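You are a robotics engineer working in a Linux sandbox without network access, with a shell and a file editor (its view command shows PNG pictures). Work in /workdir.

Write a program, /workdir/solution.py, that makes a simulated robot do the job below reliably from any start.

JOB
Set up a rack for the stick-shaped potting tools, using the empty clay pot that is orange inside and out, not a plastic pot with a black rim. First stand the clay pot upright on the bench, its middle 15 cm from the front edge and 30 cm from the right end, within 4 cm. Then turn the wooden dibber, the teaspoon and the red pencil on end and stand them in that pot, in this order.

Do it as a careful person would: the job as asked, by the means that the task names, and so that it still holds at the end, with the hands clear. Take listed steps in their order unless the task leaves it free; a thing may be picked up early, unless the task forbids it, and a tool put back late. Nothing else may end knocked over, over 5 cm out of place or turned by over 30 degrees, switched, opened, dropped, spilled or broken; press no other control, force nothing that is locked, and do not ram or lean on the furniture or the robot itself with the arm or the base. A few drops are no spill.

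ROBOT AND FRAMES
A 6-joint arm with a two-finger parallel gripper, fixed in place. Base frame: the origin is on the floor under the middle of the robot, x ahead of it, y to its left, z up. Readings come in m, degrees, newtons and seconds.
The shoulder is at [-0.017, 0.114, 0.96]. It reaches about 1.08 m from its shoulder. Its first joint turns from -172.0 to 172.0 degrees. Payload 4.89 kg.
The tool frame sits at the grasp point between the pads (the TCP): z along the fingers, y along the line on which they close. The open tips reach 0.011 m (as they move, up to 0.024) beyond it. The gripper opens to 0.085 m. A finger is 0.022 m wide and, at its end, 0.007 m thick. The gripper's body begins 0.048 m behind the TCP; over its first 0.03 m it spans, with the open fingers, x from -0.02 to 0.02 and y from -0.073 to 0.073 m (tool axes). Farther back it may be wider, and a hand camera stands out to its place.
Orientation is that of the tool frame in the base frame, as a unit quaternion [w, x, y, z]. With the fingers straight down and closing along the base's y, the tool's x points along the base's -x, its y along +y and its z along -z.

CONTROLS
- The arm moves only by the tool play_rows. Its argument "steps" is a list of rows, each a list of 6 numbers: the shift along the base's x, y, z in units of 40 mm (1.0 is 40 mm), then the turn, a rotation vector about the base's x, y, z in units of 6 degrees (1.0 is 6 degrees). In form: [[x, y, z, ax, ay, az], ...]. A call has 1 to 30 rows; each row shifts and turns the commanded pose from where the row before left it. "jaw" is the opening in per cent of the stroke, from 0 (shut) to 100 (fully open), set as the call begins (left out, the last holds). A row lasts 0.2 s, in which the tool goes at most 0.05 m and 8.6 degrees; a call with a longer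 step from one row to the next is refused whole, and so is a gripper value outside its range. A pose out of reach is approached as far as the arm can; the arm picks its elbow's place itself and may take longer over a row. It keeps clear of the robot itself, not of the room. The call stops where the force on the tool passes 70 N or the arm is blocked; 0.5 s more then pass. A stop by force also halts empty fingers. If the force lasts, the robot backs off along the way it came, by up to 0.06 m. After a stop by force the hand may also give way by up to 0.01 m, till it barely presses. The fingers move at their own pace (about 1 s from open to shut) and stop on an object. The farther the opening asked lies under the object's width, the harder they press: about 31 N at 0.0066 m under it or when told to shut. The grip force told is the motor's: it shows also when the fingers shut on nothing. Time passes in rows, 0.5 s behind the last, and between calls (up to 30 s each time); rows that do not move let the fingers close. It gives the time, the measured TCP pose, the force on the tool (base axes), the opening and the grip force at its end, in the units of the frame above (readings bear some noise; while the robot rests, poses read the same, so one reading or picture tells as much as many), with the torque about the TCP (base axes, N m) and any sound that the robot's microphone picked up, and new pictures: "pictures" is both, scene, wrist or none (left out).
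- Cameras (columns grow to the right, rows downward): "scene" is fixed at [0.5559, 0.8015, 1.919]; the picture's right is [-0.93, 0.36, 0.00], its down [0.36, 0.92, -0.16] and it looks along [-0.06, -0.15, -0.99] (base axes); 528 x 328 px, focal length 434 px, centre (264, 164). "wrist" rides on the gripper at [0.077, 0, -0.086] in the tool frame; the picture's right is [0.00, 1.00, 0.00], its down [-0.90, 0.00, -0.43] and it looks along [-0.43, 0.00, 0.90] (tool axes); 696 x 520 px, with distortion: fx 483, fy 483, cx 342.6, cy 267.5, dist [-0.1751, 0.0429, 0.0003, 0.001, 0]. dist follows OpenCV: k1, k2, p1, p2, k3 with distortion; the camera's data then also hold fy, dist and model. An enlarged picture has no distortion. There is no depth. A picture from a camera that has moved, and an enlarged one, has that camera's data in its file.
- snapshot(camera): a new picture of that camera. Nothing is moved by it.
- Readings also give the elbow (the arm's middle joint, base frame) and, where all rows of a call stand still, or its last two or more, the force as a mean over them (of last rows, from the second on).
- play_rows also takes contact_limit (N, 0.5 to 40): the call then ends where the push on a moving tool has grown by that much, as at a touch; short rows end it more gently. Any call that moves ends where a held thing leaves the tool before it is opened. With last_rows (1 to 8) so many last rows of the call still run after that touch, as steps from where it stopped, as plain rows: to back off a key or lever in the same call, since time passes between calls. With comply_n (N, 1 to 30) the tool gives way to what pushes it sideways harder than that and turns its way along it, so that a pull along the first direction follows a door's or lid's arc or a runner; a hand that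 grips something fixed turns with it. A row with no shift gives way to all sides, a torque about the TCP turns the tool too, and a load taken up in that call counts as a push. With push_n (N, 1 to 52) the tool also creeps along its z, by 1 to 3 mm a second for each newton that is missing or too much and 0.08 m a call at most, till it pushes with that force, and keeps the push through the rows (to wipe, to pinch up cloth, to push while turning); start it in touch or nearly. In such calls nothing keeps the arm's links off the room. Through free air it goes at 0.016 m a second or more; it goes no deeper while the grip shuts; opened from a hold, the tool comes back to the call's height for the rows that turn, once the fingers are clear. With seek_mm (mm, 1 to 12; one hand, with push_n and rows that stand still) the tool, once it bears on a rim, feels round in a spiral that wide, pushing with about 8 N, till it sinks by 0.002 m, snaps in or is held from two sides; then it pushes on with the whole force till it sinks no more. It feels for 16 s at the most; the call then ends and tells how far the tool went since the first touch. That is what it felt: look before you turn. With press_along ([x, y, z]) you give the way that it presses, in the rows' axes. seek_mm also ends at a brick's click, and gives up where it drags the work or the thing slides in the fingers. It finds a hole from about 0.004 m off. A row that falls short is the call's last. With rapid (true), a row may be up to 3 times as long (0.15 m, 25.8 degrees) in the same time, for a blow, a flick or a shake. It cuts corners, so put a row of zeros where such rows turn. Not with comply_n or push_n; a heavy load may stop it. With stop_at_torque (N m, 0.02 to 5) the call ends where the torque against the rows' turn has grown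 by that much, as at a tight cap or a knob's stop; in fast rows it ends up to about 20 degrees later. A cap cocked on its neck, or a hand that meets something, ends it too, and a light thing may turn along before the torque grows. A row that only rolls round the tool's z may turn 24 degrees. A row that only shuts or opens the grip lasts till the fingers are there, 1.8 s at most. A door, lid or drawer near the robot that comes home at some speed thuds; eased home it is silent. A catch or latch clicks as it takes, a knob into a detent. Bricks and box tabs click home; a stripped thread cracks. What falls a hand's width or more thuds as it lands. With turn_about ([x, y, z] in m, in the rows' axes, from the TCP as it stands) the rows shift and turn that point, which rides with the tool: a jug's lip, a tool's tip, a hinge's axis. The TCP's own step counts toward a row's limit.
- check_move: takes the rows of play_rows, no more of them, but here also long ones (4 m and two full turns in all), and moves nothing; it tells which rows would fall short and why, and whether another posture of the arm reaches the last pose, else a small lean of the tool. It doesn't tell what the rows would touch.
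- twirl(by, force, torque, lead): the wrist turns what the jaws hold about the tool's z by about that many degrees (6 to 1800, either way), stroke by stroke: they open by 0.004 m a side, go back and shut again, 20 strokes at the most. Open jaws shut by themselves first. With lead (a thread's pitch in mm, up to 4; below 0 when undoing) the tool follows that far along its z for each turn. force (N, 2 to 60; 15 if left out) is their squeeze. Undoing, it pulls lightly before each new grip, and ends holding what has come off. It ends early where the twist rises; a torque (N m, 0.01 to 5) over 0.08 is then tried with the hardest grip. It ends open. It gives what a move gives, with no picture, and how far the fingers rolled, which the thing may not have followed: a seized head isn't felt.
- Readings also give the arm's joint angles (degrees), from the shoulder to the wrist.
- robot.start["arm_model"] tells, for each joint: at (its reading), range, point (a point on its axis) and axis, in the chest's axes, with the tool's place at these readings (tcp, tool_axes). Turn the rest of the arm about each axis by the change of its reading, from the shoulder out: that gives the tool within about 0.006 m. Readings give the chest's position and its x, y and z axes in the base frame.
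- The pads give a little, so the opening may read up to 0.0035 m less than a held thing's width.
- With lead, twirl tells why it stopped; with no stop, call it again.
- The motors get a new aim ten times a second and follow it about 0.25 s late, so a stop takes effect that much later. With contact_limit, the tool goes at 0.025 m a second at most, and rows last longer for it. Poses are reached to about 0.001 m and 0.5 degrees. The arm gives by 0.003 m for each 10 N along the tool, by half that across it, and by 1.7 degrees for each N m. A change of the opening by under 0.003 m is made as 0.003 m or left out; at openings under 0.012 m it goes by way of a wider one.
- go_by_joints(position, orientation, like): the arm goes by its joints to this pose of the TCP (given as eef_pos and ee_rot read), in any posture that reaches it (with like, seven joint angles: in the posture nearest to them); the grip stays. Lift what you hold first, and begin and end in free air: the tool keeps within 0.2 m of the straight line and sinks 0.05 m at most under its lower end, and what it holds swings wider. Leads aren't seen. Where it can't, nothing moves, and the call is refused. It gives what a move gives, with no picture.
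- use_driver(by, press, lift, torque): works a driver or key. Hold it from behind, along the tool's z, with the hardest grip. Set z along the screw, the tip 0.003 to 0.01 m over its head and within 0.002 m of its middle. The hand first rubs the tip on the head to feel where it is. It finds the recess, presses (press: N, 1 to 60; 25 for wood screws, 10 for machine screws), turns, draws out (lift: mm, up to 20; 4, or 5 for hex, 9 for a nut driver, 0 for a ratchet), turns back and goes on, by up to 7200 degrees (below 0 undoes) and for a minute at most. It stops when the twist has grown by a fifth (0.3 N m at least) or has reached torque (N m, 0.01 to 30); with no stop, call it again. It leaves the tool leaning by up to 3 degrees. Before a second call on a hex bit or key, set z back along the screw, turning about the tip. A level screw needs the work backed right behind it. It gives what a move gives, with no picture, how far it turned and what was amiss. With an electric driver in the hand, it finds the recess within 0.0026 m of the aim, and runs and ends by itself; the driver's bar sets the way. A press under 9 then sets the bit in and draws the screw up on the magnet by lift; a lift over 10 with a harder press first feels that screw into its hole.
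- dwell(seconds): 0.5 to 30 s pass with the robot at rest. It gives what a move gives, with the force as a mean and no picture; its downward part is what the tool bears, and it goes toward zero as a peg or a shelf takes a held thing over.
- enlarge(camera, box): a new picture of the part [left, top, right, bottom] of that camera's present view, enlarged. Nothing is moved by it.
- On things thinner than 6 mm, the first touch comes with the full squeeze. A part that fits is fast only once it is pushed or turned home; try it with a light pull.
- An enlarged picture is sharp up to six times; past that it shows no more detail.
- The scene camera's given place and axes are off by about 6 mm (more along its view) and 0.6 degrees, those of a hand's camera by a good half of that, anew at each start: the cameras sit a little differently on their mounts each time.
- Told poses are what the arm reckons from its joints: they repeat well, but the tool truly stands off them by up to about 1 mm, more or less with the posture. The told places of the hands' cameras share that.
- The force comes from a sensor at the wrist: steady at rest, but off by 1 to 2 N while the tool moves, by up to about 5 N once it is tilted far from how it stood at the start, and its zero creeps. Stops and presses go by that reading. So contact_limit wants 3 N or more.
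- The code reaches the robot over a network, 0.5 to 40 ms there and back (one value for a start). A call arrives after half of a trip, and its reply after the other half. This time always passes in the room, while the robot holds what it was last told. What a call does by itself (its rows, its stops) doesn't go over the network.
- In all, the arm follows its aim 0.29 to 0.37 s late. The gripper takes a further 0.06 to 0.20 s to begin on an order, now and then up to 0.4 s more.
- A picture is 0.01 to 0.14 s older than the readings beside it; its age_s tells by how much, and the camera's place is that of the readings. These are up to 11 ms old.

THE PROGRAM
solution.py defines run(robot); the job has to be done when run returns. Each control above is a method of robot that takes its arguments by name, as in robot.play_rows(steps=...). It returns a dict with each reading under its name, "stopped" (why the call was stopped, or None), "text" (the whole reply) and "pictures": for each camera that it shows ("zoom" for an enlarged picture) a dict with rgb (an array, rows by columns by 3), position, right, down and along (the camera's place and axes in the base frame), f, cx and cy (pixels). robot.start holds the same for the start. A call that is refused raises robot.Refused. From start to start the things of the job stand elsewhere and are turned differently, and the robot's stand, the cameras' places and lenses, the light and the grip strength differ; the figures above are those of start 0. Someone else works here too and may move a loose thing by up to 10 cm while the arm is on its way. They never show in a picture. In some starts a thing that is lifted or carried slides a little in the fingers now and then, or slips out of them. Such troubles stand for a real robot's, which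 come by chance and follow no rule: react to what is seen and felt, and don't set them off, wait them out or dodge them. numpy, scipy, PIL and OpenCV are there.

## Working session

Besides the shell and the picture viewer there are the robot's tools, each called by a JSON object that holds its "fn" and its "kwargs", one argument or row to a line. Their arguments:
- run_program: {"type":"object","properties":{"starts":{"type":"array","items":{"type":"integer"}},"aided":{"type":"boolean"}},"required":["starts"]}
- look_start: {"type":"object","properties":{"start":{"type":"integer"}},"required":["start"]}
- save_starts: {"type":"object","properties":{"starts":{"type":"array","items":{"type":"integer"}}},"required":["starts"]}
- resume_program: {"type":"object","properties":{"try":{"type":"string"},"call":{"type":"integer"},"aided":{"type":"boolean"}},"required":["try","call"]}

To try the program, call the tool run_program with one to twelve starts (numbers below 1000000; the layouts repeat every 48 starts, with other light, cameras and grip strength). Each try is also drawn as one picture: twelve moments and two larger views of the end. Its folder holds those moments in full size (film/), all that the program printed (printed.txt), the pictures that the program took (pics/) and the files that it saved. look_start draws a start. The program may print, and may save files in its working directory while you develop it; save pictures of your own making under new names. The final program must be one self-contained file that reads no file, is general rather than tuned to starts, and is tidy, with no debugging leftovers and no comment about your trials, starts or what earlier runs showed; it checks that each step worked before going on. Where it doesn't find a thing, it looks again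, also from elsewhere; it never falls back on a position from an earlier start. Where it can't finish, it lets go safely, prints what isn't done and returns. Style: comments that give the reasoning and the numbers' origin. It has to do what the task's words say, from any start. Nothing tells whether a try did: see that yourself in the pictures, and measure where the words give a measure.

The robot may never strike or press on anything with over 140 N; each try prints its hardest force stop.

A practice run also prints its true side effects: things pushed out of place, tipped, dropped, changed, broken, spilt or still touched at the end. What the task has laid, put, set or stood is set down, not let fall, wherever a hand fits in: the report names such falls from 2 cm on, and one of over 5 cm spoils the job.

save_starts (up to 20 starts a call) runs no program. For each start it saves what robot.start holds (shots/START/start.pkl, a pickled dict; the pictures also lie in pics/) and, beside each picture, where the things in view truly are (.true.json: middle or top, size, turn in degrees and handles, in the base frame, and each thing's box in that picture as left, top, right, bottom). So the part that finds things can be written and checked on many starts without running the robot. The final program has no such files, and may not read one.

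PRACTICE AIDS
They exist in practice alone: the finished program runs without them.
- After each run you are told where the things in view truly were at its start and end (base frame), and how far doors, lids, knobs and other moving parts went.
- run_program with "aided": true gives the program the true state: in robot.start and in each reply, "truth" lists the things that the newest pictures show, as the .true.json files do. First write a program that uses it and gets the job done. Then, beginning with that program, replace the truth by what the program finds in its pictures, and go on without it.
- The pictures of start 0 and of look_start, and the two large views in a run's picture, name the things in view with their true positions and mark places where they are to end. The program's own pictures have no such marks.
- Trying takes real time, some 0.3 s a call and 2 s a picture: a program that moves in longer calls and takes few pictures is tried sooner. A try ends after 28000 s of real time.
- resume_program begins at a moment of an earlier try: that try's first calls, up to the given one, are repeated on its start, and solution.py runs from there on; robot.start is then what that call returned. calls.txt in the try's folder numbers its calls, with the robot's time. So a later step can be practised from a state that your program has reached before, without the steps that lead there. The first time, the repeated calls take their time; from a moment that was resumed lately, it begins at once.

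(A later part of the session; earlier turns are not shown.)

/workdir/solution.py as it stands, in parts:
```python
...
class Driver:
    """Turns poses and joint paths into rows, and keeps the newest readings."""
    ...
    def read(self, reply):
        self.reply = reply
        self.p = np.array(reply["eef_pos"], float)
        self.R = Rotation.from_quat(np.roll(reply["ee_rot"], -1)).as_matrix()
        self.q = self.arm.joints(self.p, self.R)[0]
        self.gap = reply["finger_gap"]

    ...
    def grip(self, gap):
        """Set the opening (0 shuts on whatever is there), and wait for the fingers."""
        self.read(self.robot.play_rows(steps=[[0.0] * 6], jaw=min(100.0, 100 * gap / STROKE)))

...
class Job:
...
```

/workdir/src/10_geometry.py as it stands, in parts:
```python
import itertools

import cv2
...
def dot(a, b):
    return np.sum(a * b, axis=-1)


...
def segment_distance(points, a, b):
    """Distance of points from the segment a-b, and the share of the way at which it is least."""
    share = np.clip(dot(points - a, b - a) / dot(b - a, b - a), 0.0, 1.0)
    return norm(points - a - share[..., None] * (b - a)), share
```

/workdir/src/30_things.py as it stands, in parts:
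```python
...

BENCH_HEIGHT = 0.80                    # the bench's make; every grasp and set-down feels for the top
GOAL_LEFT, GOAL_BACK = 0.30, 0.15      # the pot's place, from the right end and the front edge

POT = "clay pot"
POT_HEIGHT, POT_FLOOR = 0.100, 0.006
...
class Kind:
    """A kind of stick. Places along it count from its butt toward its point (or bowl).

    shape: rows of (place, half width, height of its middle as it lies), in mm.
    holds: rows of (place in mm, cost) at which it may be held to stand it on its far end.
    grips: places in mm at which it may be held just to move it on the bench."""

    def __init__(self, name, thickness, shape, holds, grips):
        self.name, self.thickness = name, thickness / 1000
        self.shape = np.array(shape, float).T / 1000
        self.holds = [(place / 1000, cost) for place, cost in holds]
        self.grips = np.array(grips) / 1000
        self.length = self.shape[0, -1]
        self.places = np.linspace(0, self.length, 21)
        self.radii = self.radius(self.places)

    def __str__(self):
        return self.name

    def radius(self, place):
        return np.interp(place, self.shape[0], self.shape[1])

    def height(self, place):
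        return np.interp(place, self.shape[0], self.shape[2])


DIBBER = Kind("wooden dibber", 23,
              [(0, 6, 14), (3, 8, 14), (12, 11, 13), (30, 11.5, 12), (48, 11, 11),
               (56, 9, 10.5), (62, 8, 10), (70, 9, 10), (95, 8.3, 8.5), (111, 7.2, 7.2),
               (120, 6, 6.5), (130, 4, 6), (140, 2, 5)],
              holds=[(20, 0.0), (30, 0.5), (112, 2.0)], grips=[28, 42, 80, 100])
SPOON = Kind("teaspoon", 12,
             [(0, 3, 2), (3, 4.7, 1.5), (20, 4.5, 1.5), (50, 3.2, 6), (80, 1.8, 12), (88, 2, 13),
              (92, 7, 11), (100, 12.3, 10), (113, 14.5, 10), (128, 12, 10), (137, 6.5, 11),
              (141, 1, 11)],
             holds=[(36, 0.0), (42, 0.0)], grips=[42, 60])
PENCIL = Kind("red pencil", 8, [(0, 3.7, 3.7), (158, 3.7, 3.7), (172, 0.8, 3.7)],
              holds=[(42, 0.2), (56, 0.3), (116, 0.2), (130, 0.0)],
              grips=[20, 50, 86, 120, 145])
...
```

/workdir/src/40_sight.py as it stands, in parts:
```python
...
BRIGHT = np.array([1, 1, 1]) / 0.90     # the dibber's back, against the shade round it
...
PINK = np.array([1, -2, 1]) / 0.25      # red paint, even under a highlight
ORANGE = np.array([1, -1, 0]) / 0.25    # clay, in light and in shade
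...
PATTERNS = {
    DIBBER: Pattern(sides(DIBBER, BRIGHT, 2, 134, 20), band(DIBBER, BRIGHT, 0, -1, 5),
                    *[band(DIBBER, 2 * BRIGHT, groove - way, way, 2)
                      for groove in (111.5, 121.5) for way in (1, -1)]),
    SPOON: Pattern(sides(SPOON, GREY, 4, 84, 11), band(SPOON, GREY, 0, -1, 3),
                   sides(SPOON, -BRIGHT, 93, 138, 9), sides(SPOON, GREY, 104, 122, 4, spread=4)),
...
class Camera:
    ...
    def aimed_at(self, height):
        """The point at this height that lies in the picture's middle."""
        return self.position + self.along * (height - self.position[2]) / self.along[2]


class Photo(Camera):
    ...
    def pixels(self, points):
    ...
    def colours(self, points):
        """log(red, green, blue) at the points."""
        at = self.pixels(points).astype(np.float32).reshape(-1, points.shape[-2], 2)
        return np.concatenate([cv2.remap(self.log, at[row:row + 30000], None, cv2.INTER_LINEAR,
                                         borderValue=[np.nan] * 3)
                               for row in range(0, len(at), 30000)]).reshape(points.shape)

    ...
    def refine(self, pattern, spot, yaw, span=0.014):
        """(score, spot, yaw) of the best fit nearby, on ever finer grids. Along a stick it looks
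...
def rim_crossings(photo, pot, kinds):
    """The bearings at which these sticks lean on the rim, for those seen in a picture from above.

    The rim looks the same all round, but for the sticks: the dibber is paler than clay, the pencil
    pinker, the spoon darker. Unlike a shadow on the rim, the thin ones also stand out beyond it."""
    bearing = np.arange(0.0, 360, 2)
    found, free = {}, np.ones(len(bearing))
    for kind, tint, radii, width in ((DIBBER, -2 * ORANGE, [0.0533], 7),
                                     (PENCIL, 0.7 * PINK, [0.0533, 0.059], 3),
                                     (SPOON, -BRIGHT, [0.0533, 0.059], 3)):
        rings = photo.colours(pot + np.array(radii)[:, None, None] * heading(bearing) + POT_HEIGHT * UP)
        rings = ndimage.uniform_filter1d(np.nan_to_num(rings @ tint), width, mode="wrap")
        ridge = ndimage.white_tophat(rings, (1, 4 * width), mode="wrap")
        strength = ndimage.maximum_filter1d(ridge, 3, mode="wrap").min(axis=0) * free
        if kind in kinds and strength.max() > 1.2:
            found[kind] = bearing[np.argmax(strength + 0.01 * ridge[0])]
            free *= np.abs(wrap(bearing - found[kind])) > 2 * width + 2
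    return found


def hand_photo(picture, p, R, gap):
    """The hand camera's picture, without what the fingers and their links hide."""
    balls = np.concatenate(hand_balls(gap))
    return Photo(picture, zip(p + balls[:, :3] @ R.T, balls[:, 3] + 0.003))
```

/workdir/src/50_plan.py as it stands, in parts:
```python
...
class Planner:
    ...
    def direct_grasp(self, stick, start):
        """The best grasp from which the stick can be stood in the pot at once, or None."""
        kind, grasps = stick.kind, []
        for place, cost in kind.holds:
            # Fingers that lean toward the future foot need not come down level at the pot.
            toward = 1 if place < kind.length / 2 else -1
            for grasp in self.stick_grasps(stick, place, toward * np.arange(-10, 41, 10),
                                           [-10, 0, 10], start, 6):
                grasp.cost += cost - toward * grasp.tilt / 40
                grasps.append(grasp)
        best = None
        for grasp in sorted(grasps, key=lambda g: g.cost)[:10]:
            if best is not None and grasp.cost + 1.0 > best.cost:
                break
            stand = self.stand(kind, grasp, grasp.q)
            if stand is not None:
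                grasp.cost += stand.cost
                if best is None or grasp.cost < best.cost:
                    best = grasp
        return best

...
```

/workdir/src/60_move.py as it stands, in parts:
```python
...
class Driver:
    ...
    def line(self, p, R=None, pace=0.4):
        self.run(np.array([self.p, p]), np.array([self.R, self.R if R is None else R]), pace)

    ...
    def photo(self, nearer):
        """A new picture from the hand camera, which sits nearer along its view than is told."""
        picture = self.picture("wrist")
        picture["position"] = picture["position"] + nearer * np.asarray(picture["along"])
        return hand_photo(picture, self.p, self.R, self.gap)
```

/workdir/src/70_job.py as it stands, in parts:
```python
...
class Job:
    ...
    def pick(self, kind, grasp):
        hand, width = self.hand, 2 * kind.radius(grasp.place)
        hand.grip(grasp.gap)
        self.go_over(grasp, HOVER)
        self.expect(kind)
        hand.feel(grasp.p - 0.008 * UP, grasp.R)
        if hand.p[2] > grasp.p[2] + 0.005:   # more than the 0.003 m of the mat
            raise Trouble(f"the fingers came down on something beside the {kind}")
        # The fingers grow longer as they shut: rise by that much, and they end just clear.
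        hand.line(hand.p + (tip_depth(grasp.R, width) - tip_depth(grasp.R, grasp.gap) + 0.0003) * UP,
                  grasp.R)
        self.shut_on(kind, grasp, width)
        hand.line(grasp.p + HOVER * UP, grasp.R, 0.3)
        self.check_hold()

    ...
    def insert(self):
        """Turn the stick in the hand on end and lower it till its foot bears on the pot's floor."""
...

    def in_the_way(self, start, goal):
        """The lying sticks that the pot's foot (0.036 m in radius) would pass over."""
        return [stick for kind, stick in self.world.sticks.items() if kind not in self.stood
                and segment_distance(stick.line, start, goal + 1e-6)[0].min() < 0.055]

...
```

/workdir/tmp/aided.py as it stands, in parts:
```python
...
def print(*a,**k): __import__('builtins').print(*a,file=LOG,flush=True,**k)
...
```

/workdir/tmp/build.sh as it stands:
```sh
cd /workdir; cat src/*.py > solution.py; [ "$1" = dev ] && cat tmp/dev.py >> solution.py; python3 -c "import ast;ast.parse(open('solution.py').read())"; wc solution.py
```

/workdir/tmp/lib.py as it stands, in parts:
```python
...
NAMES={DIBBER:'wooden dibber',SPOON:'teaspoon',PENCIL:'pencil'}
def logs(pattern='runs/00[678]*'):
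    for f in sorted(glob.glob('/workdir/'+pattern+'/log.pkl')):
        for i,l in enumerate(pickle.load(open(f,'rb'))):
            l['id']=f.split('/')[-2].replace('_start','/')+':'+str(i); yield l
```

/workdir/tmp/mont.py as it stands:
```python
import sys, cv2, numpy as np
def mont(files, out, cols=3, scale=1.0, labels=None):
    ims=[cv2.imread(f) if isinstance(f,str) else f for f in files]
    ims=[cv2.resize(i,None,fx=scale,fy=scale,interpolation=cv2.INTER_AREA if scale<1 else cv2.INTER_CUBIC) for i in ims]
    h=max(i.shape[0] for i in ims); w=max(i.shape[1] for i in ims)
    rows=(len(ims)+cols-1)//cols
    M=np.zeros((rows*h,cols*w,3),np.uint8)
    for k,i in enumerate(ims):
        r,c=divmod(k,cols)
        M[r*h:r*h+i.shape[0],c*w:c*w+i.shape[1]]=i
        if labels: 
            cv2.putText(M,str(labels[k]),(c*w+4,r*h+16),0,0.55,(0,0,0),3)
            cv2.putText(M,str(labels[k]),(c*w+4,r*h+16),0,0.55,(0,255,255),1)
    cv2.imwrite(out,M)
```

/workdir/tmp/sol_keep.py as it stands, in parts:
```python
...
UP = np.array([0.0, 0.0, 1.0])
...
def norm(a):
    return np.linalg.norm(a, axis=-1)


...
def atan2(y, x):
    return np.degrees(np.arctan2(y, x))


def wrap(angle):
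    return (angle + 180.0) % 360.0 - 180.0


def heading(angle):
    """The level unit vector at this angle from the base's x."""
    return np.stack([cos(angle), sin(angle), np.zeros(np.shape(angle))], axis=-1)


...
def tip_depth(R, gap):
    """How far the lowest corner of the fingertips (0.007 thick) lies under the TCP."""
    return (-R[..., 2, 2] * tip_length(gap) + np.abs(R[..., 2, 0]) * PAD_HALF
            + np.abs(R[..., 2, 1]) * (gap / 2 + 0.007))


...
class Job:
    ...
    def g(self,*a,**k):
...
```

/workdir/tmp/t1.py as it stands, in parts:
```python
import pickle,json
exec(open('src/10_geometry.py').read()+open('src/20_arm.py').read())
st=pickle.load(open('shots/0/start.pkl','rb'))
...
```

```bash
cd /workdir; cat runs/019_start7/printed.txt | head -80; echo; cat runs/019_start19/printed.txt | head -80; grep -n -i "stop" runs/019_start7/calls.txt | head
```

```text
(0.036, 10, 0.0003) 0.0(r0 F1) 2.7(r13 F2) 8.6(r5 F0) 0.0(r0 F2) 0.0(r5 F4) 2.7(r13 F3)
(0.036, 10, -0.001) 9.0(r0 F5) 0.0(r18 F6) 8.6(r5 F4) 9.0(r5 F3) 8.6(r5 F3) 8.6(r18 F2)
(0.036, 20, 0.0003) 8.6(r0 F0) 8.6(r5 F-0) 8.2(r13 F0) 8.2(r5 F0) 8.6(r5 F-0) 2.3(r18 F1)
(0.036, 20, -0.001) 8.6(r5 F3) 8.2(r0 F3) 8.6(r13 F3) 8.2(r5 F3) 8.6(r0 F3) 8.2(r18 F3)
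(0.042, 10, 0.0003) 8.6(r0 F1) 8.6(r5 F1) 8.2(r13 F1) 8.6(r5 F0) 8.6(r0 F1) 8.6(r18 F-0)
(0.042, 10, -0.001) 8.6(r13 F4) 8.6(r0 F3) 8.2(r13 F3) 8.6(r5 F4) 8.6(r13 F5) 8.2(r18 F3)
(0.042, 20, 0.0003) 7.4(r13 F0) 8.2(r13 F-1) 8.2(r13 F1) 8.2(r0 F-1) 8.2(r13 F1) 8.6(r18 F-0)
(0.042, 20, -0.001) 8.2(r13 F4) 8.2(r13 F3) 8.2(r13 F4) 8.2(r5 F3) 8.2(r13 F3) 8.2(r18 F2)

(0.036, 10, 0.0003) 8.4(r0 F-0) 2.7(r13 F2) 8.4(r13 F-1) 0.0(r5 F4) 0.0(r0 F1) 0.0(r0 F4)
(0.036, 10, -0.001) 2.7(r13 F6) 2.7(r13 F6) 8.4(r13 F4) 8.4(r5 F2) 8.4(r0 F2) 8.7(r5 F3)
(0.036, 20, 0.0003) 2.7(r18 F3) 8.1(r13 F-1) 8.1(r13 F-1) 8.1(r5 F-1) 8.4(r0 F-0) 8.4(r5 F-0)
(0.036, 20, -0.001) 8.4(r18 F3) 8.1(r13 F4) 8.1(r13 F2) 8.1(r5 F3) 8.4(r0 F2) 8.4(r5 F4)
(0.042, 10, 0.0003) 2.7(r18 F2) 8.4(r13 F-0) 8.1(r13 F-1) 8.4(r5 F-0) 8.4(r0 F-1) 8.4(r5 F0)
(0.042, 10, -0.001) 8.4(r18 F2) 8.4(r13 F3) 8.1(r13 F2) 8.4(r5 F2) 8.1(r13 F5) 8.1(r5 F3)
(0.042, 20, 0.0003) 7.5(r18 F-0) 7.5(r13 F-0) 8.1(r5 F-0) 8.1(r0 F-0) 8.4(r0 F-0) 8.4(r0 F-0)
(0.042, 20, -0.001) 8.1(r18 F3) 8.4(r13 F4) 8.1(r5 F2) 8.1(r0 F2) 8.1(r0 F2) 8.1(r0 F3)
```

```bash
cd /workdir; tail -70 solution.py; head -5 runs/019_start7/calls.txt; ls runs/019_start7
```

```text
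        """Have the pot within this distance of its place; gives the sticks seen in it."""
        goal, trouble = self.world.bench.point(GOAL_LEFT, GOAL_BACK), None
        for _ in range(TRIES):
            seen = self.check_pot()
            if norm(self.world.pot - goal) < within:
                return seen
            trouble = self.attempt(self.move_pot, goal)
        raise Trouble(f"the clay pot is not in its place ({trouble})")

    def take(self, kind):
        """Take a stick to the pot. One that lies awkwardly is laid down better first."""
        grasp = self.plan.direct_grasp(self.world.sticks[kind], self.hand.q)
        if grasp is None or grasp.cost > AWKWARD and kind not in self.fetched:
            self.fetch(kind)
            self.fetched.add(kind)
        else:
            self.pick(kind, grasp)
            self.insert()

    def stand_stick(self, kind):
        """Have the stick standing in the pot."""
        trouble = None
        for _ in range(TRIES):
            if not self.find(kind):
                if kind in self.stood:   # not beside the pot: in it, edge on or behind another
                    return
                raise Trouble(f"the {kind} was not found")
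            trouble = self.attempt(self.take, kind)
            if (kind in self.stood or POT in self.doubted) and kind in self.place_pot(0.03):
                return
        raise Trouble(f"the {kind} would not go into the pot ({trouble})")

    def confirm(self):
        """A later stick may have lifted an earlier one out, so all are looked for once more."""
        seen = self.place_pot(0.03)
        for kind in STICKS:
            if kind not in seen:
                self.stand_stick(kind)


def run(robot):
    job = Job(robot)
    steps = [("look over the bench", job.survey, robot.start["pictures"]["scene"]),
             ("stand the clay pot in its place", job.place_pot, 0.015),
             *[(f"stand the {kind} in the pot", job.stand_stick, kind) for kind in STICKS],
             ("see that it all holds", job.confirm)]
    for index, (_, *step) in enumerate(steps):
        trouble = job.attempt(*step) and job.attempt(*step)
        if trouble:
            job.let_go_safely()
            print(f"Stopped because {trouble}. Not done:",
                  "; ".join(name for name, *_ in steps[index:]))
            return
    print("The clay pot is in its place, with the dibber, the teaspoon and the pencil in it.")

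def run(robot):
    job=Job(robot); hand=job.hand; T={t['name']:t for t in robot.start['truth']}; back=heading(45.)
    b=job.world.bench=Bench(np.array(T['potting bench']['top'])+0.9*heading(-45.)-0.13*back,back)
    job.world.pot=b.under(np.array(T['clay pot']['centre'])); t=T['teaspoon']; rng=np.random.default_rng(1); res={}
    for i in range(48):
        place,tilt,dz=[(p,ti,d) for p in(.036,.042) for ti in (10,20) for d in (.0003,-.001)][i%8]
        st=Stick.lying(SPOON,b.under(np.array(t['centre'])+rng.uniform(-.004,.004,3)),t['yaw']+rng.uniform(-2,2)); job.world.sticks[SPOON]=st
        g=job.plan.stick_grasps(st,place,[tilt],[0],hand.q,1)
        if not g: print('none',i); break
        g=g[0]; hand.grip(g.gap); job.go_over(g,0.02); hand.feel(g.p-.008*UP,g.R); w=2*SPOON.radius(place)
        hand.line(hand.p+(tip_depth(g.R,w)-tip_depth(g.R,g.gap)+dz)*UP,g.R); hand.grip(0.); 
        res.setdefault((place,tilt,dz),[]).append(f"{1000*hand.gap:.1f}(r{t['tilt']} F{hand.reply['force'][2]:.0f})")
        hand.grip(g.gap); hand.line(hand.p+.03*UP)
        t={t['name']:t for t in robot.snapshot(camera='wrist')['truth']}['teaspoon']
    for k,v in res.items(): print(k,*v)
1 1.5 s play_rows
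2 6.6 s play_rows
3 8.6 s play_rows
4 9.9 s play_rows
5 11.4 s play_rows
calls.txt
film
film.png
pics
printed.txt
solution.py
```

```bash
cd /workdir; python3 - <<'E'
s=open('solution.py').read()
s=s.replace("def run(robot):\n    job=Job(robot); hand=job.hand;","""_rd=Driver.read
def _read(self,r):
    _rd(self,r)
    if r.get('stopped') and 'changed by as much' not in r['stopped']: print('STOP',r['t'],r['stopped'],r['force'],r['finger_gap'],getattr(self,'tag',None))
Driver.read=_read
def run(robot):
    job=Job(robot); hand=job.hand;""")
s=s.replace("g=g[0]; hand.grip(g.gap);","g=g[0]; hand.tag=(i,place,tilt,dz); hand.grip(g.gap);")
open('solution.py','w').write(s)
E
grep -n "STOP" solution.py
```

```text
966:STOPS = (0.20, 0.55, 0.90)             # along the bench; from FAR each look covers 0.6 m of it
1010:            photo = self.look(guess.point(STOPS[0], 0.13), FAR, side=side, level=True)
1049:        photos += [self.look(self.world.bench.point(left, 0.13), FAR, level=True) for left in STOPS[1:]]
1059:        bench, stops = self.world.bench, [*STOPS, STOPS[-1] + 0.2]
1364:    if r.get('stopped') and 'changed by as much' not in r['stopped']: print('STOP',r['t'],r['stopped'],r['force'],r['finger_gap'],getattr(self,'tag',None))
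```

{"fn": "run_program", "kwargs": {
  "starts": [7],
  "aided": true
}}

```text
start 7: the program ran to its end; ended at 495 s after 384 calls; force stops 0; side effects: none; picture: runs/020_start7/film.png
truly, at the start (base frame, m): clay pot middle [0.556, 0.678, 0.85], turned -83.0 degrees; potting bench top [0.29, 0.856, 0.8], turned -45.0 degrees; wooden dibber middle [0.299, 0.909, 0.81], turned -50.0 degrees; teaspoon middle [0.776, 0.269, 0.807], turned 8.0 degrees; pencil middle [0.437, 0.725, 0.804], turned 41.0 degrees
truly, at the end (base frame, m): clay pot middle [0.556, 0.678, 0.85], turned -83.0 degrees; potting bench top [0.29, 0.856, 0.8], turned -45.0 degrees; wooden dibber middle [0.299, 0.909, 0.81], turned -50.0 degrees; teaspoon middle [0.779, 0.259, 0.807], turned -15.0 degrees; pencil middle [0.437, 0.725, 0.804], turned 41.0 degrees; cloth drawer middle [0.708, 0.524, 0.689], slid to 0.0 (shut 0.0, open 0.3); pot saucer middle [0.909, 0.541, 0.812], turned -45.0 degrees; heated propagator plug middle [1.039, 0.41, 0.848], turned -45.0 degrees; heated propagator cord middle [1.047, 0.475, 0.812]; plant mister middle [0.833, 0.706, 0.868], turned -45.0 degrees
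truly, parts that move: cloth drawer slides from 0 (shut) to 300 (open) mm: 0 at the start, 0 to 0 on the way, 0 at the end
(0.036, 10, 0.0003) 9.0(r0 F0) 2.7(r13 F4) 8.6(r0 F-0) 0.0(r5 F4) 2.7(r13 F3) 0.0(r5 F4)
(0.036, 10, -0.001) 2.7(r13 F6) 2.7(r18 F9) 8.6(r0 F2) 8.6(r5 F4) 8.6(r18 F4) 9.0(r5 F4)
(0.036, 20, 0.0003) 8.6(r13 F-0) 2.7(r18 F1) 8.2(r0 F0) 8.2(r5 F1) 8.6(r5 F0) 8.6(r5 F-0)
(0.036, 20, -0.001) 8.6(r13 F3) 8.2(r18 F4) 8.6(r0 F2) 8.2(r0 F4) 8.6(r0 F3) 8.6(r5 F4)
(0.042, 10, 0.0003) 8.6(r13 F-0) 8.6(r18 F-0) 8.2(r5 F0) 8.6(r5 F1) 8.6(r0 F0) 8.6(r5 F0)
(0.042, 10, -0.001) 8.2(r13 F4) 8.6(r5 F4) 8.2(r0 F4) 8.6(r0 F4) 8.2(r0 F7) 8.2(r5 F5)
(0.042, 20, 0.0003) 7.4(r13 F-0) 8.2(r0 F-0) 8.2(r5 F0) 8.2(r13 F0) 8.6(r5 F0) 8.2(r0 F0)
(0.042, 20, -0.001) 8.6(r13 F3) 8.2(r5 F3) 8.2(r5 F3) 8.2(r13 F6) 8.2(r5 F3) 8.2(r0 F3)
```

```bash
cd /workdir; for d in runs/01[2468]_*; do awk '/pick teaspoon/{a=$0; getline; getline; getline; while($0 !~ /->grip|TROUBLE/){ if((getline)<=0) break}; match(a,/place=[^ ]* tilt=[^ ]* skew=[^ ]*/); print substr(a,RSTART,RLENGTH), $2, $3}' $d/log.txt; done | sort | awk '{k=$1" "$2" "$3; r[k]=r[k]" "($4=="TROUBLE"?"T":$5*1000)} END{for(k in r) print k, r[k]}' | sort
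```

```text
place=0.03 tilt=10.0 skew=0.0  0 T T T
place=0.03 tilt=20.0 skew=0.0  0 0 0 0 0 T T T T
place=0.03 tilt=40.0 skew=0.0  T
place=0.036 tilt=10.0 skew=0.0  0 0 8.4 8.4 8.7 8.7 8.8 8.8 9
place=0.036 tilt=20.0 skew=0.0  2.9 7.9 8 8 8 8.1 8.1 8.1 8.4 8.4 8.4 8.4 8.4 8.5 8.5
place=0.036 tilt=30.0 skew=0.0  7.9 8 8
place=0.042 tilt=10.0 skew=0.0  8.4
place=0.06 tilt=-10.0 skew=0.0  7.1 T
place=0.06 tilt=-15.0 skew=0.0  6.5
place=0.06 tilt=-20.0 skew=0.0  6.4 6.7
place=0.06 tilt=-20.0 skew=35.0  0
place=0.06 tilt=-30.0 skew=0.0  6.7
place=0.06 tilt=-35.0 skew=0.0  6.7
place=0.06 tilt=-5.0 skew=0.0  T T T
place=0.06 tilt=0.0 skew=-25.0  2.9
place=0.06 tilt=0.0 skew=0.0  6.8 7.3
```

```bash
cd /workdir; for f in lib t13 t14 t15 t16 t17 t18; do echo "#### $f"; cat tmp/$f.py | cut -c1-220; done; ls runs/014_start14
```

```text
#### lib
import sys,glob,pickle,json,os,time
sys.path.insert(0,'/workdir/tmp')
from mont import mont
src=''.join(open(f).read() for f in sorted(glob.glob('/workdir/src/[1-6]*.py')))
exec(compile(src,'src','exec'),globals())
def shot(n):
    s=pickle.load(open(f'/workdir/shots/{n}/start.pkl','rb'))
    T=json.load(open(f'/workdir/shots/{n}/pics/000_scene.true.json'))
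    if isinstance(T,dict): T=T.get('things',T)
    return s,{t['name']:t for t in T}
def true_bench(T):
    back=heading(45.); return Bench(np.array(T['potting bench']['top'])+0.9*heading(-45.)-0.13*back,back)
NAMES={DIBBER:'wooden dibber',SPOON:'teaspoon',PENCIL:'pencil'}
def logs(pattern='runs/00[678]*'):
    for f in sorted(glob.glob('/workdir/'+pattern+'/log.pkl')):
        for i,l in enumerate(pickle.load(open(f,'rb'))):
            l['id']=f.split('/')[-2].replace('_start','/')+':'+str(i); yield l
#### t13
import sys; sys.path.insert(0,"tmp")
from lib import *
rng=np.random.default_rng(0)
for n in range(0,32,2):
    s,T=shot(n); arm=Arm(s); w=World(true_bench(T)); P=Planner(arm,w); w.pot=w.bench.point(.3,.15); q=Driver(None,arm).q if 0 else np.array([40,50,60,120,90,0.])
    out=f'{n}'
    for k in (DIBBER,SPOON,PENCIL):
        t0=time.time()
        st=Stick.lying(k,w.bench.point(0.12 if k is SPOON else 0.6,0.13),rng.choice([-1,1])*0+atan2(*(w.bench.point(0.12 if k is SPOON else 0.6,0.13))[1::-1])+rng.uniform(-30,30)); w.sticks[k]=st
        g=P.direct_grasp(st,q)
        if g is None: out+=' | none'; del w.sticks[k]; continue
        p=P.stand(k,g,g.q)
        out+=f' | {1000*g.place:.0f} t{g.tilt:.0f} c{g.cost:.1f} b{p.bearing:.0f} rel{wrap(p.bearing-atan2(*p.R[1::-1,2])):.0f} ln{np.degrees(np.arccos(p.up[2])):.0f} f{1000*norm((p.foot-w.pot)[:2]):.0f} rm{1000*p.room:.
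        w.sticks[k]=Leaning(k,w.pot,p.bearing+(rng.uniform(-60,60) if n%4 else 0),g.place<k.length/2)
    print(out)
#### t14
import sys; sys.path.insert(0,'tmp')
from lib import *
for n in range(32):
    S,T=shot(n)
    b=true_bench(T); ph=Photo(S['pictures']['scene'])
    pot=np.array(T['clay pot']['centre']) if 'clay pot' in T else None
    if pot is None: print(n,'none'); continue
    l,k,_=b.local(pot)
    fits=ph.search(PATTERNS[POT],b,(l-.15,l+.15),(max(k-.15,0),k+.15))
    print(n,round(l,2),round(k,2),[(round(float(f[0]),2),(1000*(f[1]-pot)[:2]).round().tolist()) for f in fits[:3]])
#### t15
import sys; sys.path.insert(0,'tmp')
from lib import *
import re
N={**NAMES,POT:'clay pot'}
pat=sys.argv[1]; which=sys.argv[2]
for l in logs(pat):
    pic=dict(l['pic']); 
    if l['pic']['rgb'].shape[1]<600: continue
    pic['position']=pic['position']+(l['nearer'] or 0)*np.asarray(pic['along'])
    for th in (DIBBER,SPOON,PENCIL):
        if th.name[-3:] not in which: continue
        if not re.search(f'(find|expect) {th}',l['tag'].split('/')[-1] if 'expect' in l['tag'] else l['tag'].split('/')[-2] if '/' in l['tag'] else ''): continue
        t=l['truth'].get(N[th]); 
        if t is None or N[th] not in l['now'] or t['centre'][2]>0.83 or t['centre'][2]<0.7: continue
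        ph=hand_photo(pic,l['p'],l['R'],l['gap']); b=true_bench(l['truth']); c=b.under(np.array(t['centre']))
        if 'expect' in l['tag']:
            sc,sp,y=ph.refine(PATTERNS[th],c,t['yaw'],.008); seen=np.isfinite(ph.steps(PATTERNS[th],sp,y)).mean()
            off=[ph.agrees(PATTERNS[th],c+d*heading(t['yaw']+a),t['yaw']) for d,a in((.03,0),(.06,180),(.05,90),(.05,-90),(.08,45),(.02,90))]
            print(l['id'],th,'EXPECT',f'{sc/max(seen,.01):.2f} seen {seen:.2f} far {ph.refine(PATTERNS[th],sp,y,.1)[0]-sc:.2f}',''.join('X' if o else '.' for o in off))
        else:
            le,bk,_=b.local(ph.aimed_at(.8)); f=ph.search(PATTERNS[th],b,(max(le-.17,0),le+.17),(max(bk-.17,0),.4))
            print(l['id'],th,f'h{ph.position[2]-.8:.2f}',[(round(float(x[0]),2),int(1000*norm(x[1]-c)),int(wrap(x[2]-t['yaw']))) for x in f[:3]])
#### t16
import sys; sys.path.insert(0,'tmp')
from lib import *
ims=[];tags=[]
last={}
for l in logs(sys.argv[1]):
    if 'find clay pot' in l['tag']: last[l['id'].split(':')[0]]=l
for k,l in last.items():
    pic=dict(l['pic']); pic['position']=pic['position']+(l['nearer'] or 0)*np.asarray(pic['along'])
    ph=hand_photo(pic,l['p'],l['R'],l['gap']); pot=l['last']['clay pot']; pot=ph.refine(PATTERNS[POT],pot,0.)[1]
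    g=np.arange(-.09,.09,.0008); X,Y=np.meshgrid(g,-g)
    px=ph.pixels(pot+np.stack([X,Y,0*X+.1],-1)).astype(np.float32)
    ims.append(cv2.remap(pic['rgb'],px,None,cv2.INTER_LINEAR)[...,::-1].copy()); f=rim_crossings(ph,pot,[DIBBER,SPOON,PENCIL])
    tags.append(k[4:]+' '+' '.join(f'{str(a).split()[-1][:3]}{int(b)}' for a,b in f.items()))
mont(ims,'tmp/a.png',6,1.0,tags)
#### t17
import sys; sys.path.insert(0,'tmp')
from lib import *
import multiprocessing as mp
L=[l for l in logs(sys.argv[1]) if l['pic']['rgb'].shape[1]>600 and 'expect' not in l['tag']]
def one(l):
    pic=dict(l['pic']); pic['position']=pic['position']+(l['nearer'] or 0)*np.asarray(pic['along'])
    ph=hand_photo(pic,l['p'],l['R'],l['gap']); b=true_bench(l['truth']); t=l['truth'].get('wooden dibber')
    le,bk,_=b.local(ph.aimed_at(.8)); sp=.3 if ph.position[2]>1.2 else .17
    f=ph.search(PATTERNS[DIBBER],b,(max(le-sp,0),le+sp),(max(bk-sp,0),.4)); out=[]
    ref=np.nanmedian(ph.colours(b.point(*combos(np.arange(0.01,1.4,.01),np.arange(.01,.25,.01)))),axis=0)
    for s,spot,yaw in f:
        if s<.45 or b.clutter_distance(spot)<0: continue
        st=Stick.lying(DIBBER,spot,yaw); c=np.nanmean(ph.colours(st.line[2:-2]),axis=0)-ref
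        d=norm((spot-t['centre'])[:2]) if t else 1
        kind='T' if d<.02 and t['centre'][2]<.83 else 'near' if d<.13 else 'F'
        out.append((kind,l['id'],round(float(s),2),round(float(c@WARM),2),round(float(c.mean()),2),bool(ph.wooden(st.line)),np.round(b.local(spot)[:2],2).tolist(),round(ph.position[2]-.8,2),round(float(ph.colours(st.line
    return out
with mp.Pool(4) as P: R=[x for o in P.map(one,L) for x in o]
pickle.dump(R,open('tmp/t17.pkl','wb'))
T=[r for r in R if r[0]=='T']; print('true n',len(T),'warm',np.percentile([r[3] for r in T],[0,2,50,98,100]),'bright',np.percentile([r[4] for r in T],[0,2,50,98,100]),'rejected',sum(not r[5] for r in T))
for r in sorted([r for r in R if r[0]!='T'],key=lambda r:-r[2])[:30]: print(r)
#### t18
import sys,re,glob
rows=[]
for f in sorted(glob.glob('runs/'+sys.argv[1]+'/log.txt')):
    L=open(f).read().split('\n'); cur=None
    for i,l in enumerate(L):
        m=re.search(r'pick (\w+ ?\w*) <cost=(\S+) place=(\S+) tilt=(\S+)',l)
        if m: cur=dict(k=m[1].split()[-1],place=m[3],tilt=m[4])
        m=re.search(r'->stand <cost=(\S+) bearing=(\S+)',l)
        if m: cur.update(cost=m[1],b=m[2]); cur.pop('dz',None)
        m=re.search(r'->feel (\w+) \[\S+ \S+ (\S+)\] gap (\S+)',l)
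        if m and cur and 'b' in cur: cur.update(dz=round(1000*float(m[2])-15),gap=m[3])
        if '->check_pot' in l and cur and 'dz' in cur:
            m=re.search(cur['k']+r" \[\S+ \S+ (\S+)\] tilt (\S+)",l[l.index('nearer'):]); b=re.search(cur['k']+r"': '(\d+)",l)
            rows.append((cur['k'],cur['place'],cur['tilt'],cur['cost'],cur['dz'],cur['gap'],m and m[1],m and m[2],cur['b'],b and b[1],f.split('/')[1][1:].replace('_start','/'))); cur=None
for r in sorted(rows,key=lambda r:(r[0],r[1],r[6] or '')):
    if r[0][:3] in sys.argv[2]: print(*r)
calls.txt
film
film.png
log.pkl
log.txt
pics
printed.txt
solution.py
```

```bash
cd /workdir; cat > tmp/t19.py <<'E'
import sys; sys.path.insert(0,'tmp')
from lib import *
from collections import Counter
C=Counter(); ims=[]; tags=[]
for l in logs(sys.argv[1]):
    if 'find clay pot' not in l['tag'] or 'clay pot' not in l['now']: continue
    pic=dict(l['pic']); pic['position']=pic['position']+(l['nearer'] or 0)*np.asarray(pic['along'])
    ph=hand_photo(pic,l['p'],l['R'],l['gap']); T=l['truth']; c=np.array(T['clay pot']['centre']); c[2]=.8
    if norm((ph.aimed_at(.88)-c)[:2])>.09 or ph.position[2]>1.25: continue
    pot=ph.refine(PATTERNS[POT],ph.refine(PATTERNS[POT],c,0.)[1],0.)[1]
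    inp={k:np.array(T[n]['centre']) for k,n in NAMES.items() if n in T and T[n]['centre'][2]>.84 and norm((T[n]['centre']-c)[:2])<.06}
    f=rim_crossings(ph,pot,[DIBBER,SPOON,PENCIL]); bad=[]
    for k in NAMES:
        if k in inp:
            b=atan2(*(inp[k]-c)[1::-1]); r='miss' if k not in f else 'ok' if abs(wrap(f[k]-b))<50 else 'wrong'
        else: r='false' if k in f else 'none'
        C[str(k),r]+=1
        if r in('miss','wrong','false'): bad.append(f"{str(k).split()[-1][:3]} {r} {f.get(k,'')} {int(b) if k in inp else ''}")
    if bad:
        g=np.arange(-.09,.09,.0008); X,Y=np.meshgrid(g,-g); px=ph.pixels(pot+np.stack([X,Y,0*X+.1],-1)).astype(np.float32)
        ims.append(cv2.remap(pic['rgb'],px,None,cv2.INTER_LINEAR)[...,::-1].copy()); tags.append(l['id'][1:]+' '+bad[0]); print(l['id'],bad)
print(sorted(C.items()))
if ims: mont(ims[:24],'tmp/a.png',6,1.0,tags[:24])
E
python3 tmp/t19.py 'runs/01[02468]*'
```

```text
012/14:42 ['tea miss  10']
012/14:56 ['tea miss  10']
012/28:15 ['tea miss  24']
012/28:36 ['tea miss  24']
012/28:37 ['tea miss  24']
014/11:9 ['tea false 134.0 ']
014/14:29 ['dib wrong 44.0 -28']
014/20:32 ['tea miss  39']
014/20:33 ['tea miss  39']
016/24:21 ['dib wrong 24.0 95']
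016/24:22 ['dib wrong 24.0 95']
018/49:20 ['tea miss  25']
018/52:10 ['tea false 202.0 ']
[(('red pencil', 'none'), 181), (('red pencil', 'ok'), 74), (('teaspoon', 'false'), 2), (('teaspoon', 'miss'), 8), (('teaspoon', 'none'), 139), (('teaspoon', 'ok'), 106), (('wooden dibber', 'none'), 99), (('wooden dibber', 'ok'), 153), (('wooden dibber', 'wrong'), 3)]
```

View /workdir/tmp/a.png

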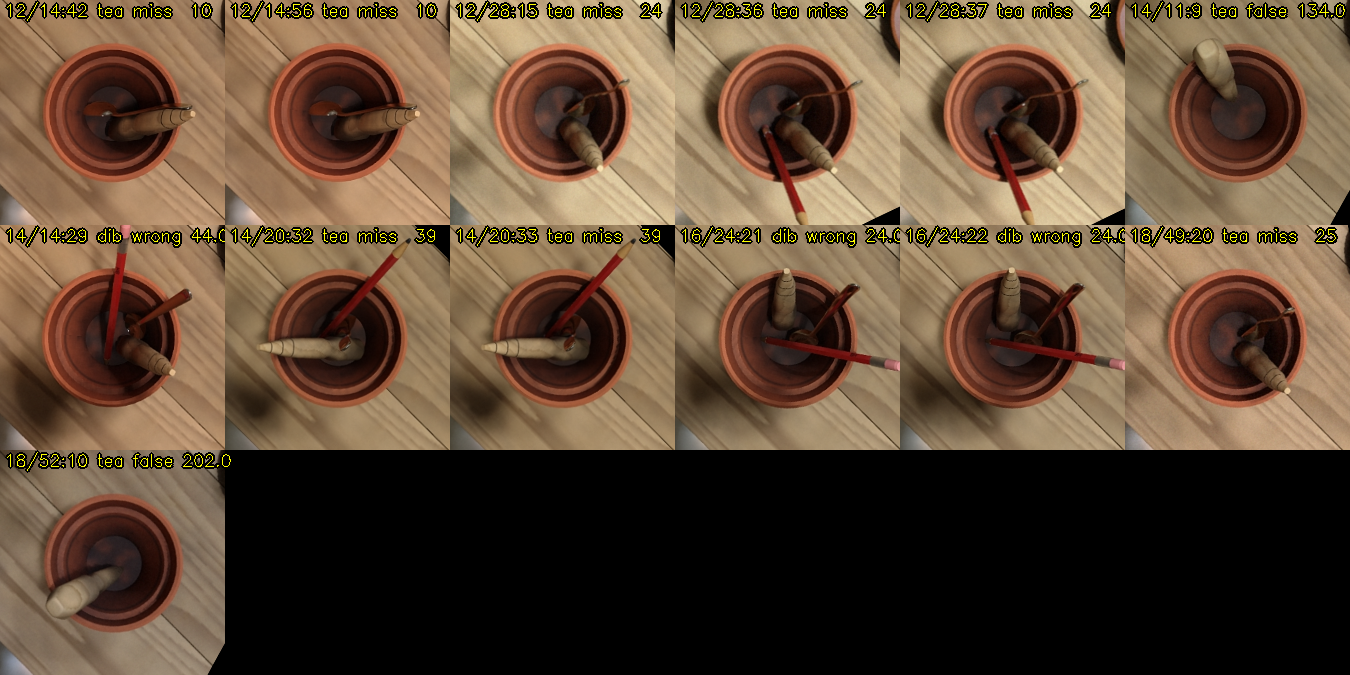

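```bash
cd /workdir; cat > tmp/t20.py <<'E'
import sys; sys.path.insert(0,'tmp')
from lib import *
from collections import Counter
D=[]
for l in logs('runs/01[02468]*'):
    if 'find clay pot' not in l['tag'] or 'clay pot' not in l['now']: continue
    pic=dict(l['pic']); pic['position']=pic['position']+(l['nearer'] or 0)*np.asarray(pic['along'])
    ph=hand_photo(pic,l['p'],l['R'],l['gap']); T=l['truth']; c=np.array(T['clay pot']['centre']); c[2]=.8
    if norm((ph.aimed_at(.88)-c)[:2])>.09 or ph.position[2]>1.25: continue
    pot=ph.refine(PATTERNS[POT],ph.refine(PATTERNS[POT],c,0.)[1],0.)[1]
    inp={k:atan2(*(np.array(T[n]['centre'])-c)[1::-1]) for k,n in NAMES.items() if n in T and T[n]['centre'][2]>.84 and norm((T[n]['centre']-c)[:2])<.06}
    D.append((l['id'],ph,pot,inp))
def rc(photo,pot,spec,excl):
    bearing = np.arange(0.0, 360, 2); found, free = {}, np.ones(len(bearing)); S={}
    for kind, tint, radii, width in spec:
        rings = photo.colours(pot + np.array(radii)[:, None, None] * heading(bearing) + POT_HEIGHT * UP)
        rings = ndimage.uniform_filter1d(np.nan_to_num(rings @ tint), width, mode="wrap")
        ridge = ndimage.white_tophat(rings, (1, 4 * width), mode="wrap")
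        strength = ndimage.maximum_filter1d(ridge, 3, mode="wrap").min(axis=0) * free; S[kind]=strength.max()
        if strength.max() > 1.2:
            found[kind] = bearing[np.argmax(strength + 0.01 * ridge[0])]
            free *= np.abs(wrap(bearing - found[kind])) > excl(width)
    return found,S
for dr in ([.0533],[.0533,.046],[.047],[.049],[.044],[.049,.043]):
  for ex in (lambda w:2*w+2,lambda w:3*w):
    C=Counter(); SS={}
    for i,ph,pot,inp in D:
        f,S=rc(ph,pot,((DIBBER,-2*ORANGE,dr,7),(PENCIL,.7*PINK,[.0533,.059],3),(SPOON,-BRIGHT,[.0533,.059],3)),ex)
        for k in NAMES:
            r=('miss' if k not in f else 'ok' if abs(wrap(f[k]-inp[k]))<50 else 'wrong') if k in inp else 'false' if k in f else 'none'
            if r not in('ok','none'): C[str(k).split()[-1][:3],r]+=1
            SS.setdefault((k,k in inp),[]).append(S[k])
    print(dr,ex(7),dict(C),[ (round(float(np.percentile(SS[k,True],2)),1),round(float(max(SS[k,False])),1)) for k in NAMES])
E
python3 tmp/t20.py
```

```text
[0.0533] 16 {('tea', 'miss'): 8, ('tea', 'false'): 2, ('dib', 'wrong'): 3} [(1.4, 0.3), (0.2, 1.4), (1.7, 0.4)]
[0.0533] 21 {('tea', 'miss'): 14, ('dib', 'wrong'): 3} [(1.4, 0.3), (0.2, 1.0), (1.7, 0.4)]
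[0.0533, 0.046] 16 {('tea', 'miss'): 8, ('tea', 'false'): 2, ('dib', 'wrong'): 1} [(1.4, 0.2), (0.2, 1.4), (1.7, 0.4)]
[0.0533, 0.046] 21 {('tea', 'miss'): 11, ('dib', 'wrong'): 1} [(1.4, 0.2), (0.2, 1.0), (1.7, 0.4)]
[0.047] 16 {('tea', 'false'): 2, ('tea', 'miss'): 11, ('dib', 'false'): 1} [(3.6, 1.7), (0.2, 1.7), (1.7, 0.4)]
[0.047] 21 {('tea', 'false'): 2, ('tea', 'miss'): 11, ('dib', 'false'): 1} [(3.6, 1.7), (0.2, 1.7), (1.7, 0.4)]
[0.049] 16 {('tea', 'false'): 3, ('tea', 'miss'): 10, ('dib', 'false'): 1} [(3.7, 1.5), (0.2, 1.7), (1.7, 0.4)]
[0.049] 21 {('tea', 'miss'): 11, ('dib', 'false'): 1} [(3.7, 1.5), (0.2, 1.0), (1.7, 0.4)]
[0.044] 16 {('tea', 'false'): 5, ('tea', 'miss'): 9, ('dib', 'false'): 3, ('dib', 'wrong'): 2} [(2.3, 3.2), (0.2, 1.7), (1.7, 0.4)]
[0.044] 21 {('tea', 'false'): 3, ('tea', 'miss'): 9, ('dib', 'false'): 3, ('dib', 'wrong'): 2} [(2.3, 3.2), (0.2, 1.7), (1.7, 0.4)]
[0.049, 0.043] 16 {('tea', 'false'): 6, ('tea', 'miss'): 9, ('dib', 'false'): 1} [(2.2, 1.3), (0.2, 1.7), (1.7, 0.4)]
[0.049, 0.043] 21 {('tea', 'miss'): 9, ('tea', 'false'): 1, ('dib', 'false'): 1} [(2.2, 1.3), (0.2, 1.2), (1.7, 0.4)]
```

```bash
cd /workdir; cp -r src tmp/src_bak; python3 - <<'E'
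import re
def edit(f,*pairs):
    s=open('src/'+f).read()
    for a,b in pairs:
        assert s.count(a)==1,(f,a,s.count(a))
        s=s.replace(a,b)
    open('src/'+f,'w').write(s)

edit('10_geometry.py',
("import itertools\n",'''"""Stand the clay pot in its place, then the dibber, the teaspoon and the pencil in it.

The hand camera finds the bench's corner and the things, by the steps in colour round their
outlines, and measures each again from close by before it is taken. The pot is carried by its rim.
A stick is pinched near one end, turned on end and lowered till its foot is felt on the pot's
floor; one that lies badly for this is first laid down better. The fingers' opening and a look
into the pot tell whether a step has worked. If not, the thing is looked for and taken again.
"""

import itertools
'''),
("dot(points - a, b - a) / dot(b - a, b - a), 0.0, 1.0)","dot(points - a, b - a) / max(dot(b - a, b - a), 1e-12), 0.0, 1.0)"),
)
edit('30_things.py',
("""BENCH_HEIGHT = 0.80                    # the bench's make; every grasp and set-down feels for the top
""","""BENCH_HEIGHT = 0.80                    # by its make; every grasp and set-down feels for the top
"""),
("""    holds: rows of (place in mm, cost) at which it may be held to stand it on its far end.
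""","""    holds: rows of (place in mm, cost, least tilt of the fingers toward the far end) for holding
        it to stand it on that end. The pot is 94 mm deep, so that end is 100 mm away or more.
"""),
("[(place / 1000, cost) for place, cost in holds]","[(place / 1000, cost, tilt) for place, cost, tilt in holds]"),
("holds=[(20, 0.0), (30, 0.5), (112, 2.0)], grips=[28, 42, 80, 100])\n","holds=[(20, 0.0, -10), (30, 0.5, -10), (112, 2.0, -10)], grips=[28, 42, 80, 100])\n"
 "# The spoon's flat handle rises from the bench, and only a tilted pad gets enough of its edge.\n"),
("holds=[(36, 0.0), (42, 0.0)], grips","holds=[(36, 0.0, 20), (42, 0.0, 10)], grips"),
("holds=[(42, 0.2), (56, 0.3), (116, 0.2), (130, 0.0)],","holds=[(42, 0.2, -10), (56, 0.3, -10), (116, 0.2, -10), (130, 0.0, -10)],"),
)
edit('50_plan.py',
("for place, cost in kind.holds:","for place, cost, least in kind.holds:"),
("toward * np.arange(-10, 41, 10)","toward * np.arange(least, 41, 10)"),
)
edit('40_sight.py',
("((DIBBER, -2 * ORANGE, [0.0533], 7),","((DIBBER, -ORANGE, [0.049], 7),"),
("> 2 * width + 2","> 3 * width"),
("""    pinker, the spoon darker. Unlike a shadow on the rim, the thin ones also stand out beyond it.\"\"\"""",
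 """    pinker, the spoon darker. Unlike a shadow on the rim, the thin ones also stand out beyond it.
    The dibber is read just inside, since its point may not reach over the rim.\"\"\""""),
)
edit('70_job.py',
("""        # The fingers grow longer as they shut: rise by that much, and they end just clear.
        hand.line(hand.p + (tip_depth(grasp.R, width) - tip_depth(grasp.R, grasp.gap) + 0.0003) * UP,
                  grasp.R)
""","""        # The fingers grow longer as they shut. Rising by 0.001 m less than that, they end on the
        # bench with some 3 N, and so get under the edge of a flat handle.
        growth = tip_depth(grasp.R, width) - tip_depth(grasp.R, grasp.gap)
        hand.line(hand.p + (growth - 0.001) * UP, grasp.R)
"""),
("start, goal + 1e-6)","start, goal)"),
)
E
sh tmp/build.sh; awk 'length>100{print FILENAME":"FNR": "$0}' src/*.py
```

```text
 1372  8747 69584 solution.py
src/40_sight.py:33:     return (tint, np.stack([place - kind.length / 2, side * kind.radius(place), kind.height(place)], -1),
src/40_sight.py:69:         self.right, self.down, self.along = (picture[axis] @ R for axis in ("right", "down", "along"))
src/40_sight.py:130:             spots = spot + scale * (along[:, None] * heading(yaw) + across[:, None] * heading(yaw + 90))
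src/40_sight.py:166:         front = self.colours(bench.point(*combos(np.arange(0.01, 1.4, 0.01), np.arange(0.01, 0.25, 0.01))))
src/40_sight.py:175:         left, back = (np.arange(1000 * low - pad, 1000 * high + pad) / 1000 for low, high in (lefts, backs))
src/40_sight.py:179:         plan = cv2.GaussianBlur(np.where(np.isnan(plan), np.nanmedian(plan[::5, ::5], axis=(0, 1)), plan), (0, 0), 1.0)
src/40_sight.py:186:             turned = pattern.pairs(0.0028) @ np.array([heading(yaw), heading(yaw + 90), UP]) @ bench.axes[:2].T
src/40_sight.py:224:             min(wood[end:end + 60, front:front + 15].mean(), -wood[end:end + 60, max(front - 15, 0):front].mean(),
src/40_sight.py:239:         rings = photo.colours(pot + np.array(radii)[:, None, None] * heading(bearing) + POT_HEIGHT * UP)
src/50_plan.py:124:         hold = ((POT_OUTER + POT_INNER) / 2 * out + POT_HEIGHT * UP + (corner - 0.021)[:, None] * wall
src/50_plan.py:136:                          held=np.einsum("nji,nj->ni", R, -hold)[:, None], gap=np.full(len(p), RIM_GAP))
src/50_plan.py:152:         inward = PAD_HALF - np.minimum(height / np.maximum(np.abs(sin(tilt)), 1e-3), 2 * PAD_HALF) / 2
src/50_plan.py:204:         cost = np.where(ok, cost[which] + strain(q, start) + 2 * shortfall(-R[:, 2, 2], 0.6), np.inf)
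src/50_plan.py:205:         tops = [stick.line[:, 2].max() for other, stick in self.world.sticks.items() if other is not kind]
src/50_plan.py:217:             pose = best_pose(np.where(room > 0.003, cost[batch] + 4 * shortfall(room, 0.012), np.inf),
src/50_plan.py:218:                              p=p[batch], R=R[batch], bearing=bearing[which[batch]], q=q[batch], room=room, up=up[which[batch]], foot=foot[which[batch]])
src/50_plan.py:248:             grasps += self.stick_grasps(stick, place, np.arange(-55, 56, 5), [-skew, skew], start, 1)
src/70_job.py:91:         photos += [self.look(self.world.bench.point(left, 0.13), FAR, level=True) for left in STOPS[1:]]
src/70_job.py:275:         lift = 0.015 + max([2 * stick.kind.radii.max() for stick in self.in_the_way(world.pot, goal)],
src/70_job.py:311:                 hand.line(hand.p + max(self.world.pot[2] + POT_HEIGHT + 0.03 - line[:, 2].min(), 0) * UP)
src/70_job.py:344:             if self.find(stick.kind) and self.world.sticks[stick.kind] in self.in_the_way(goal, goal):
```

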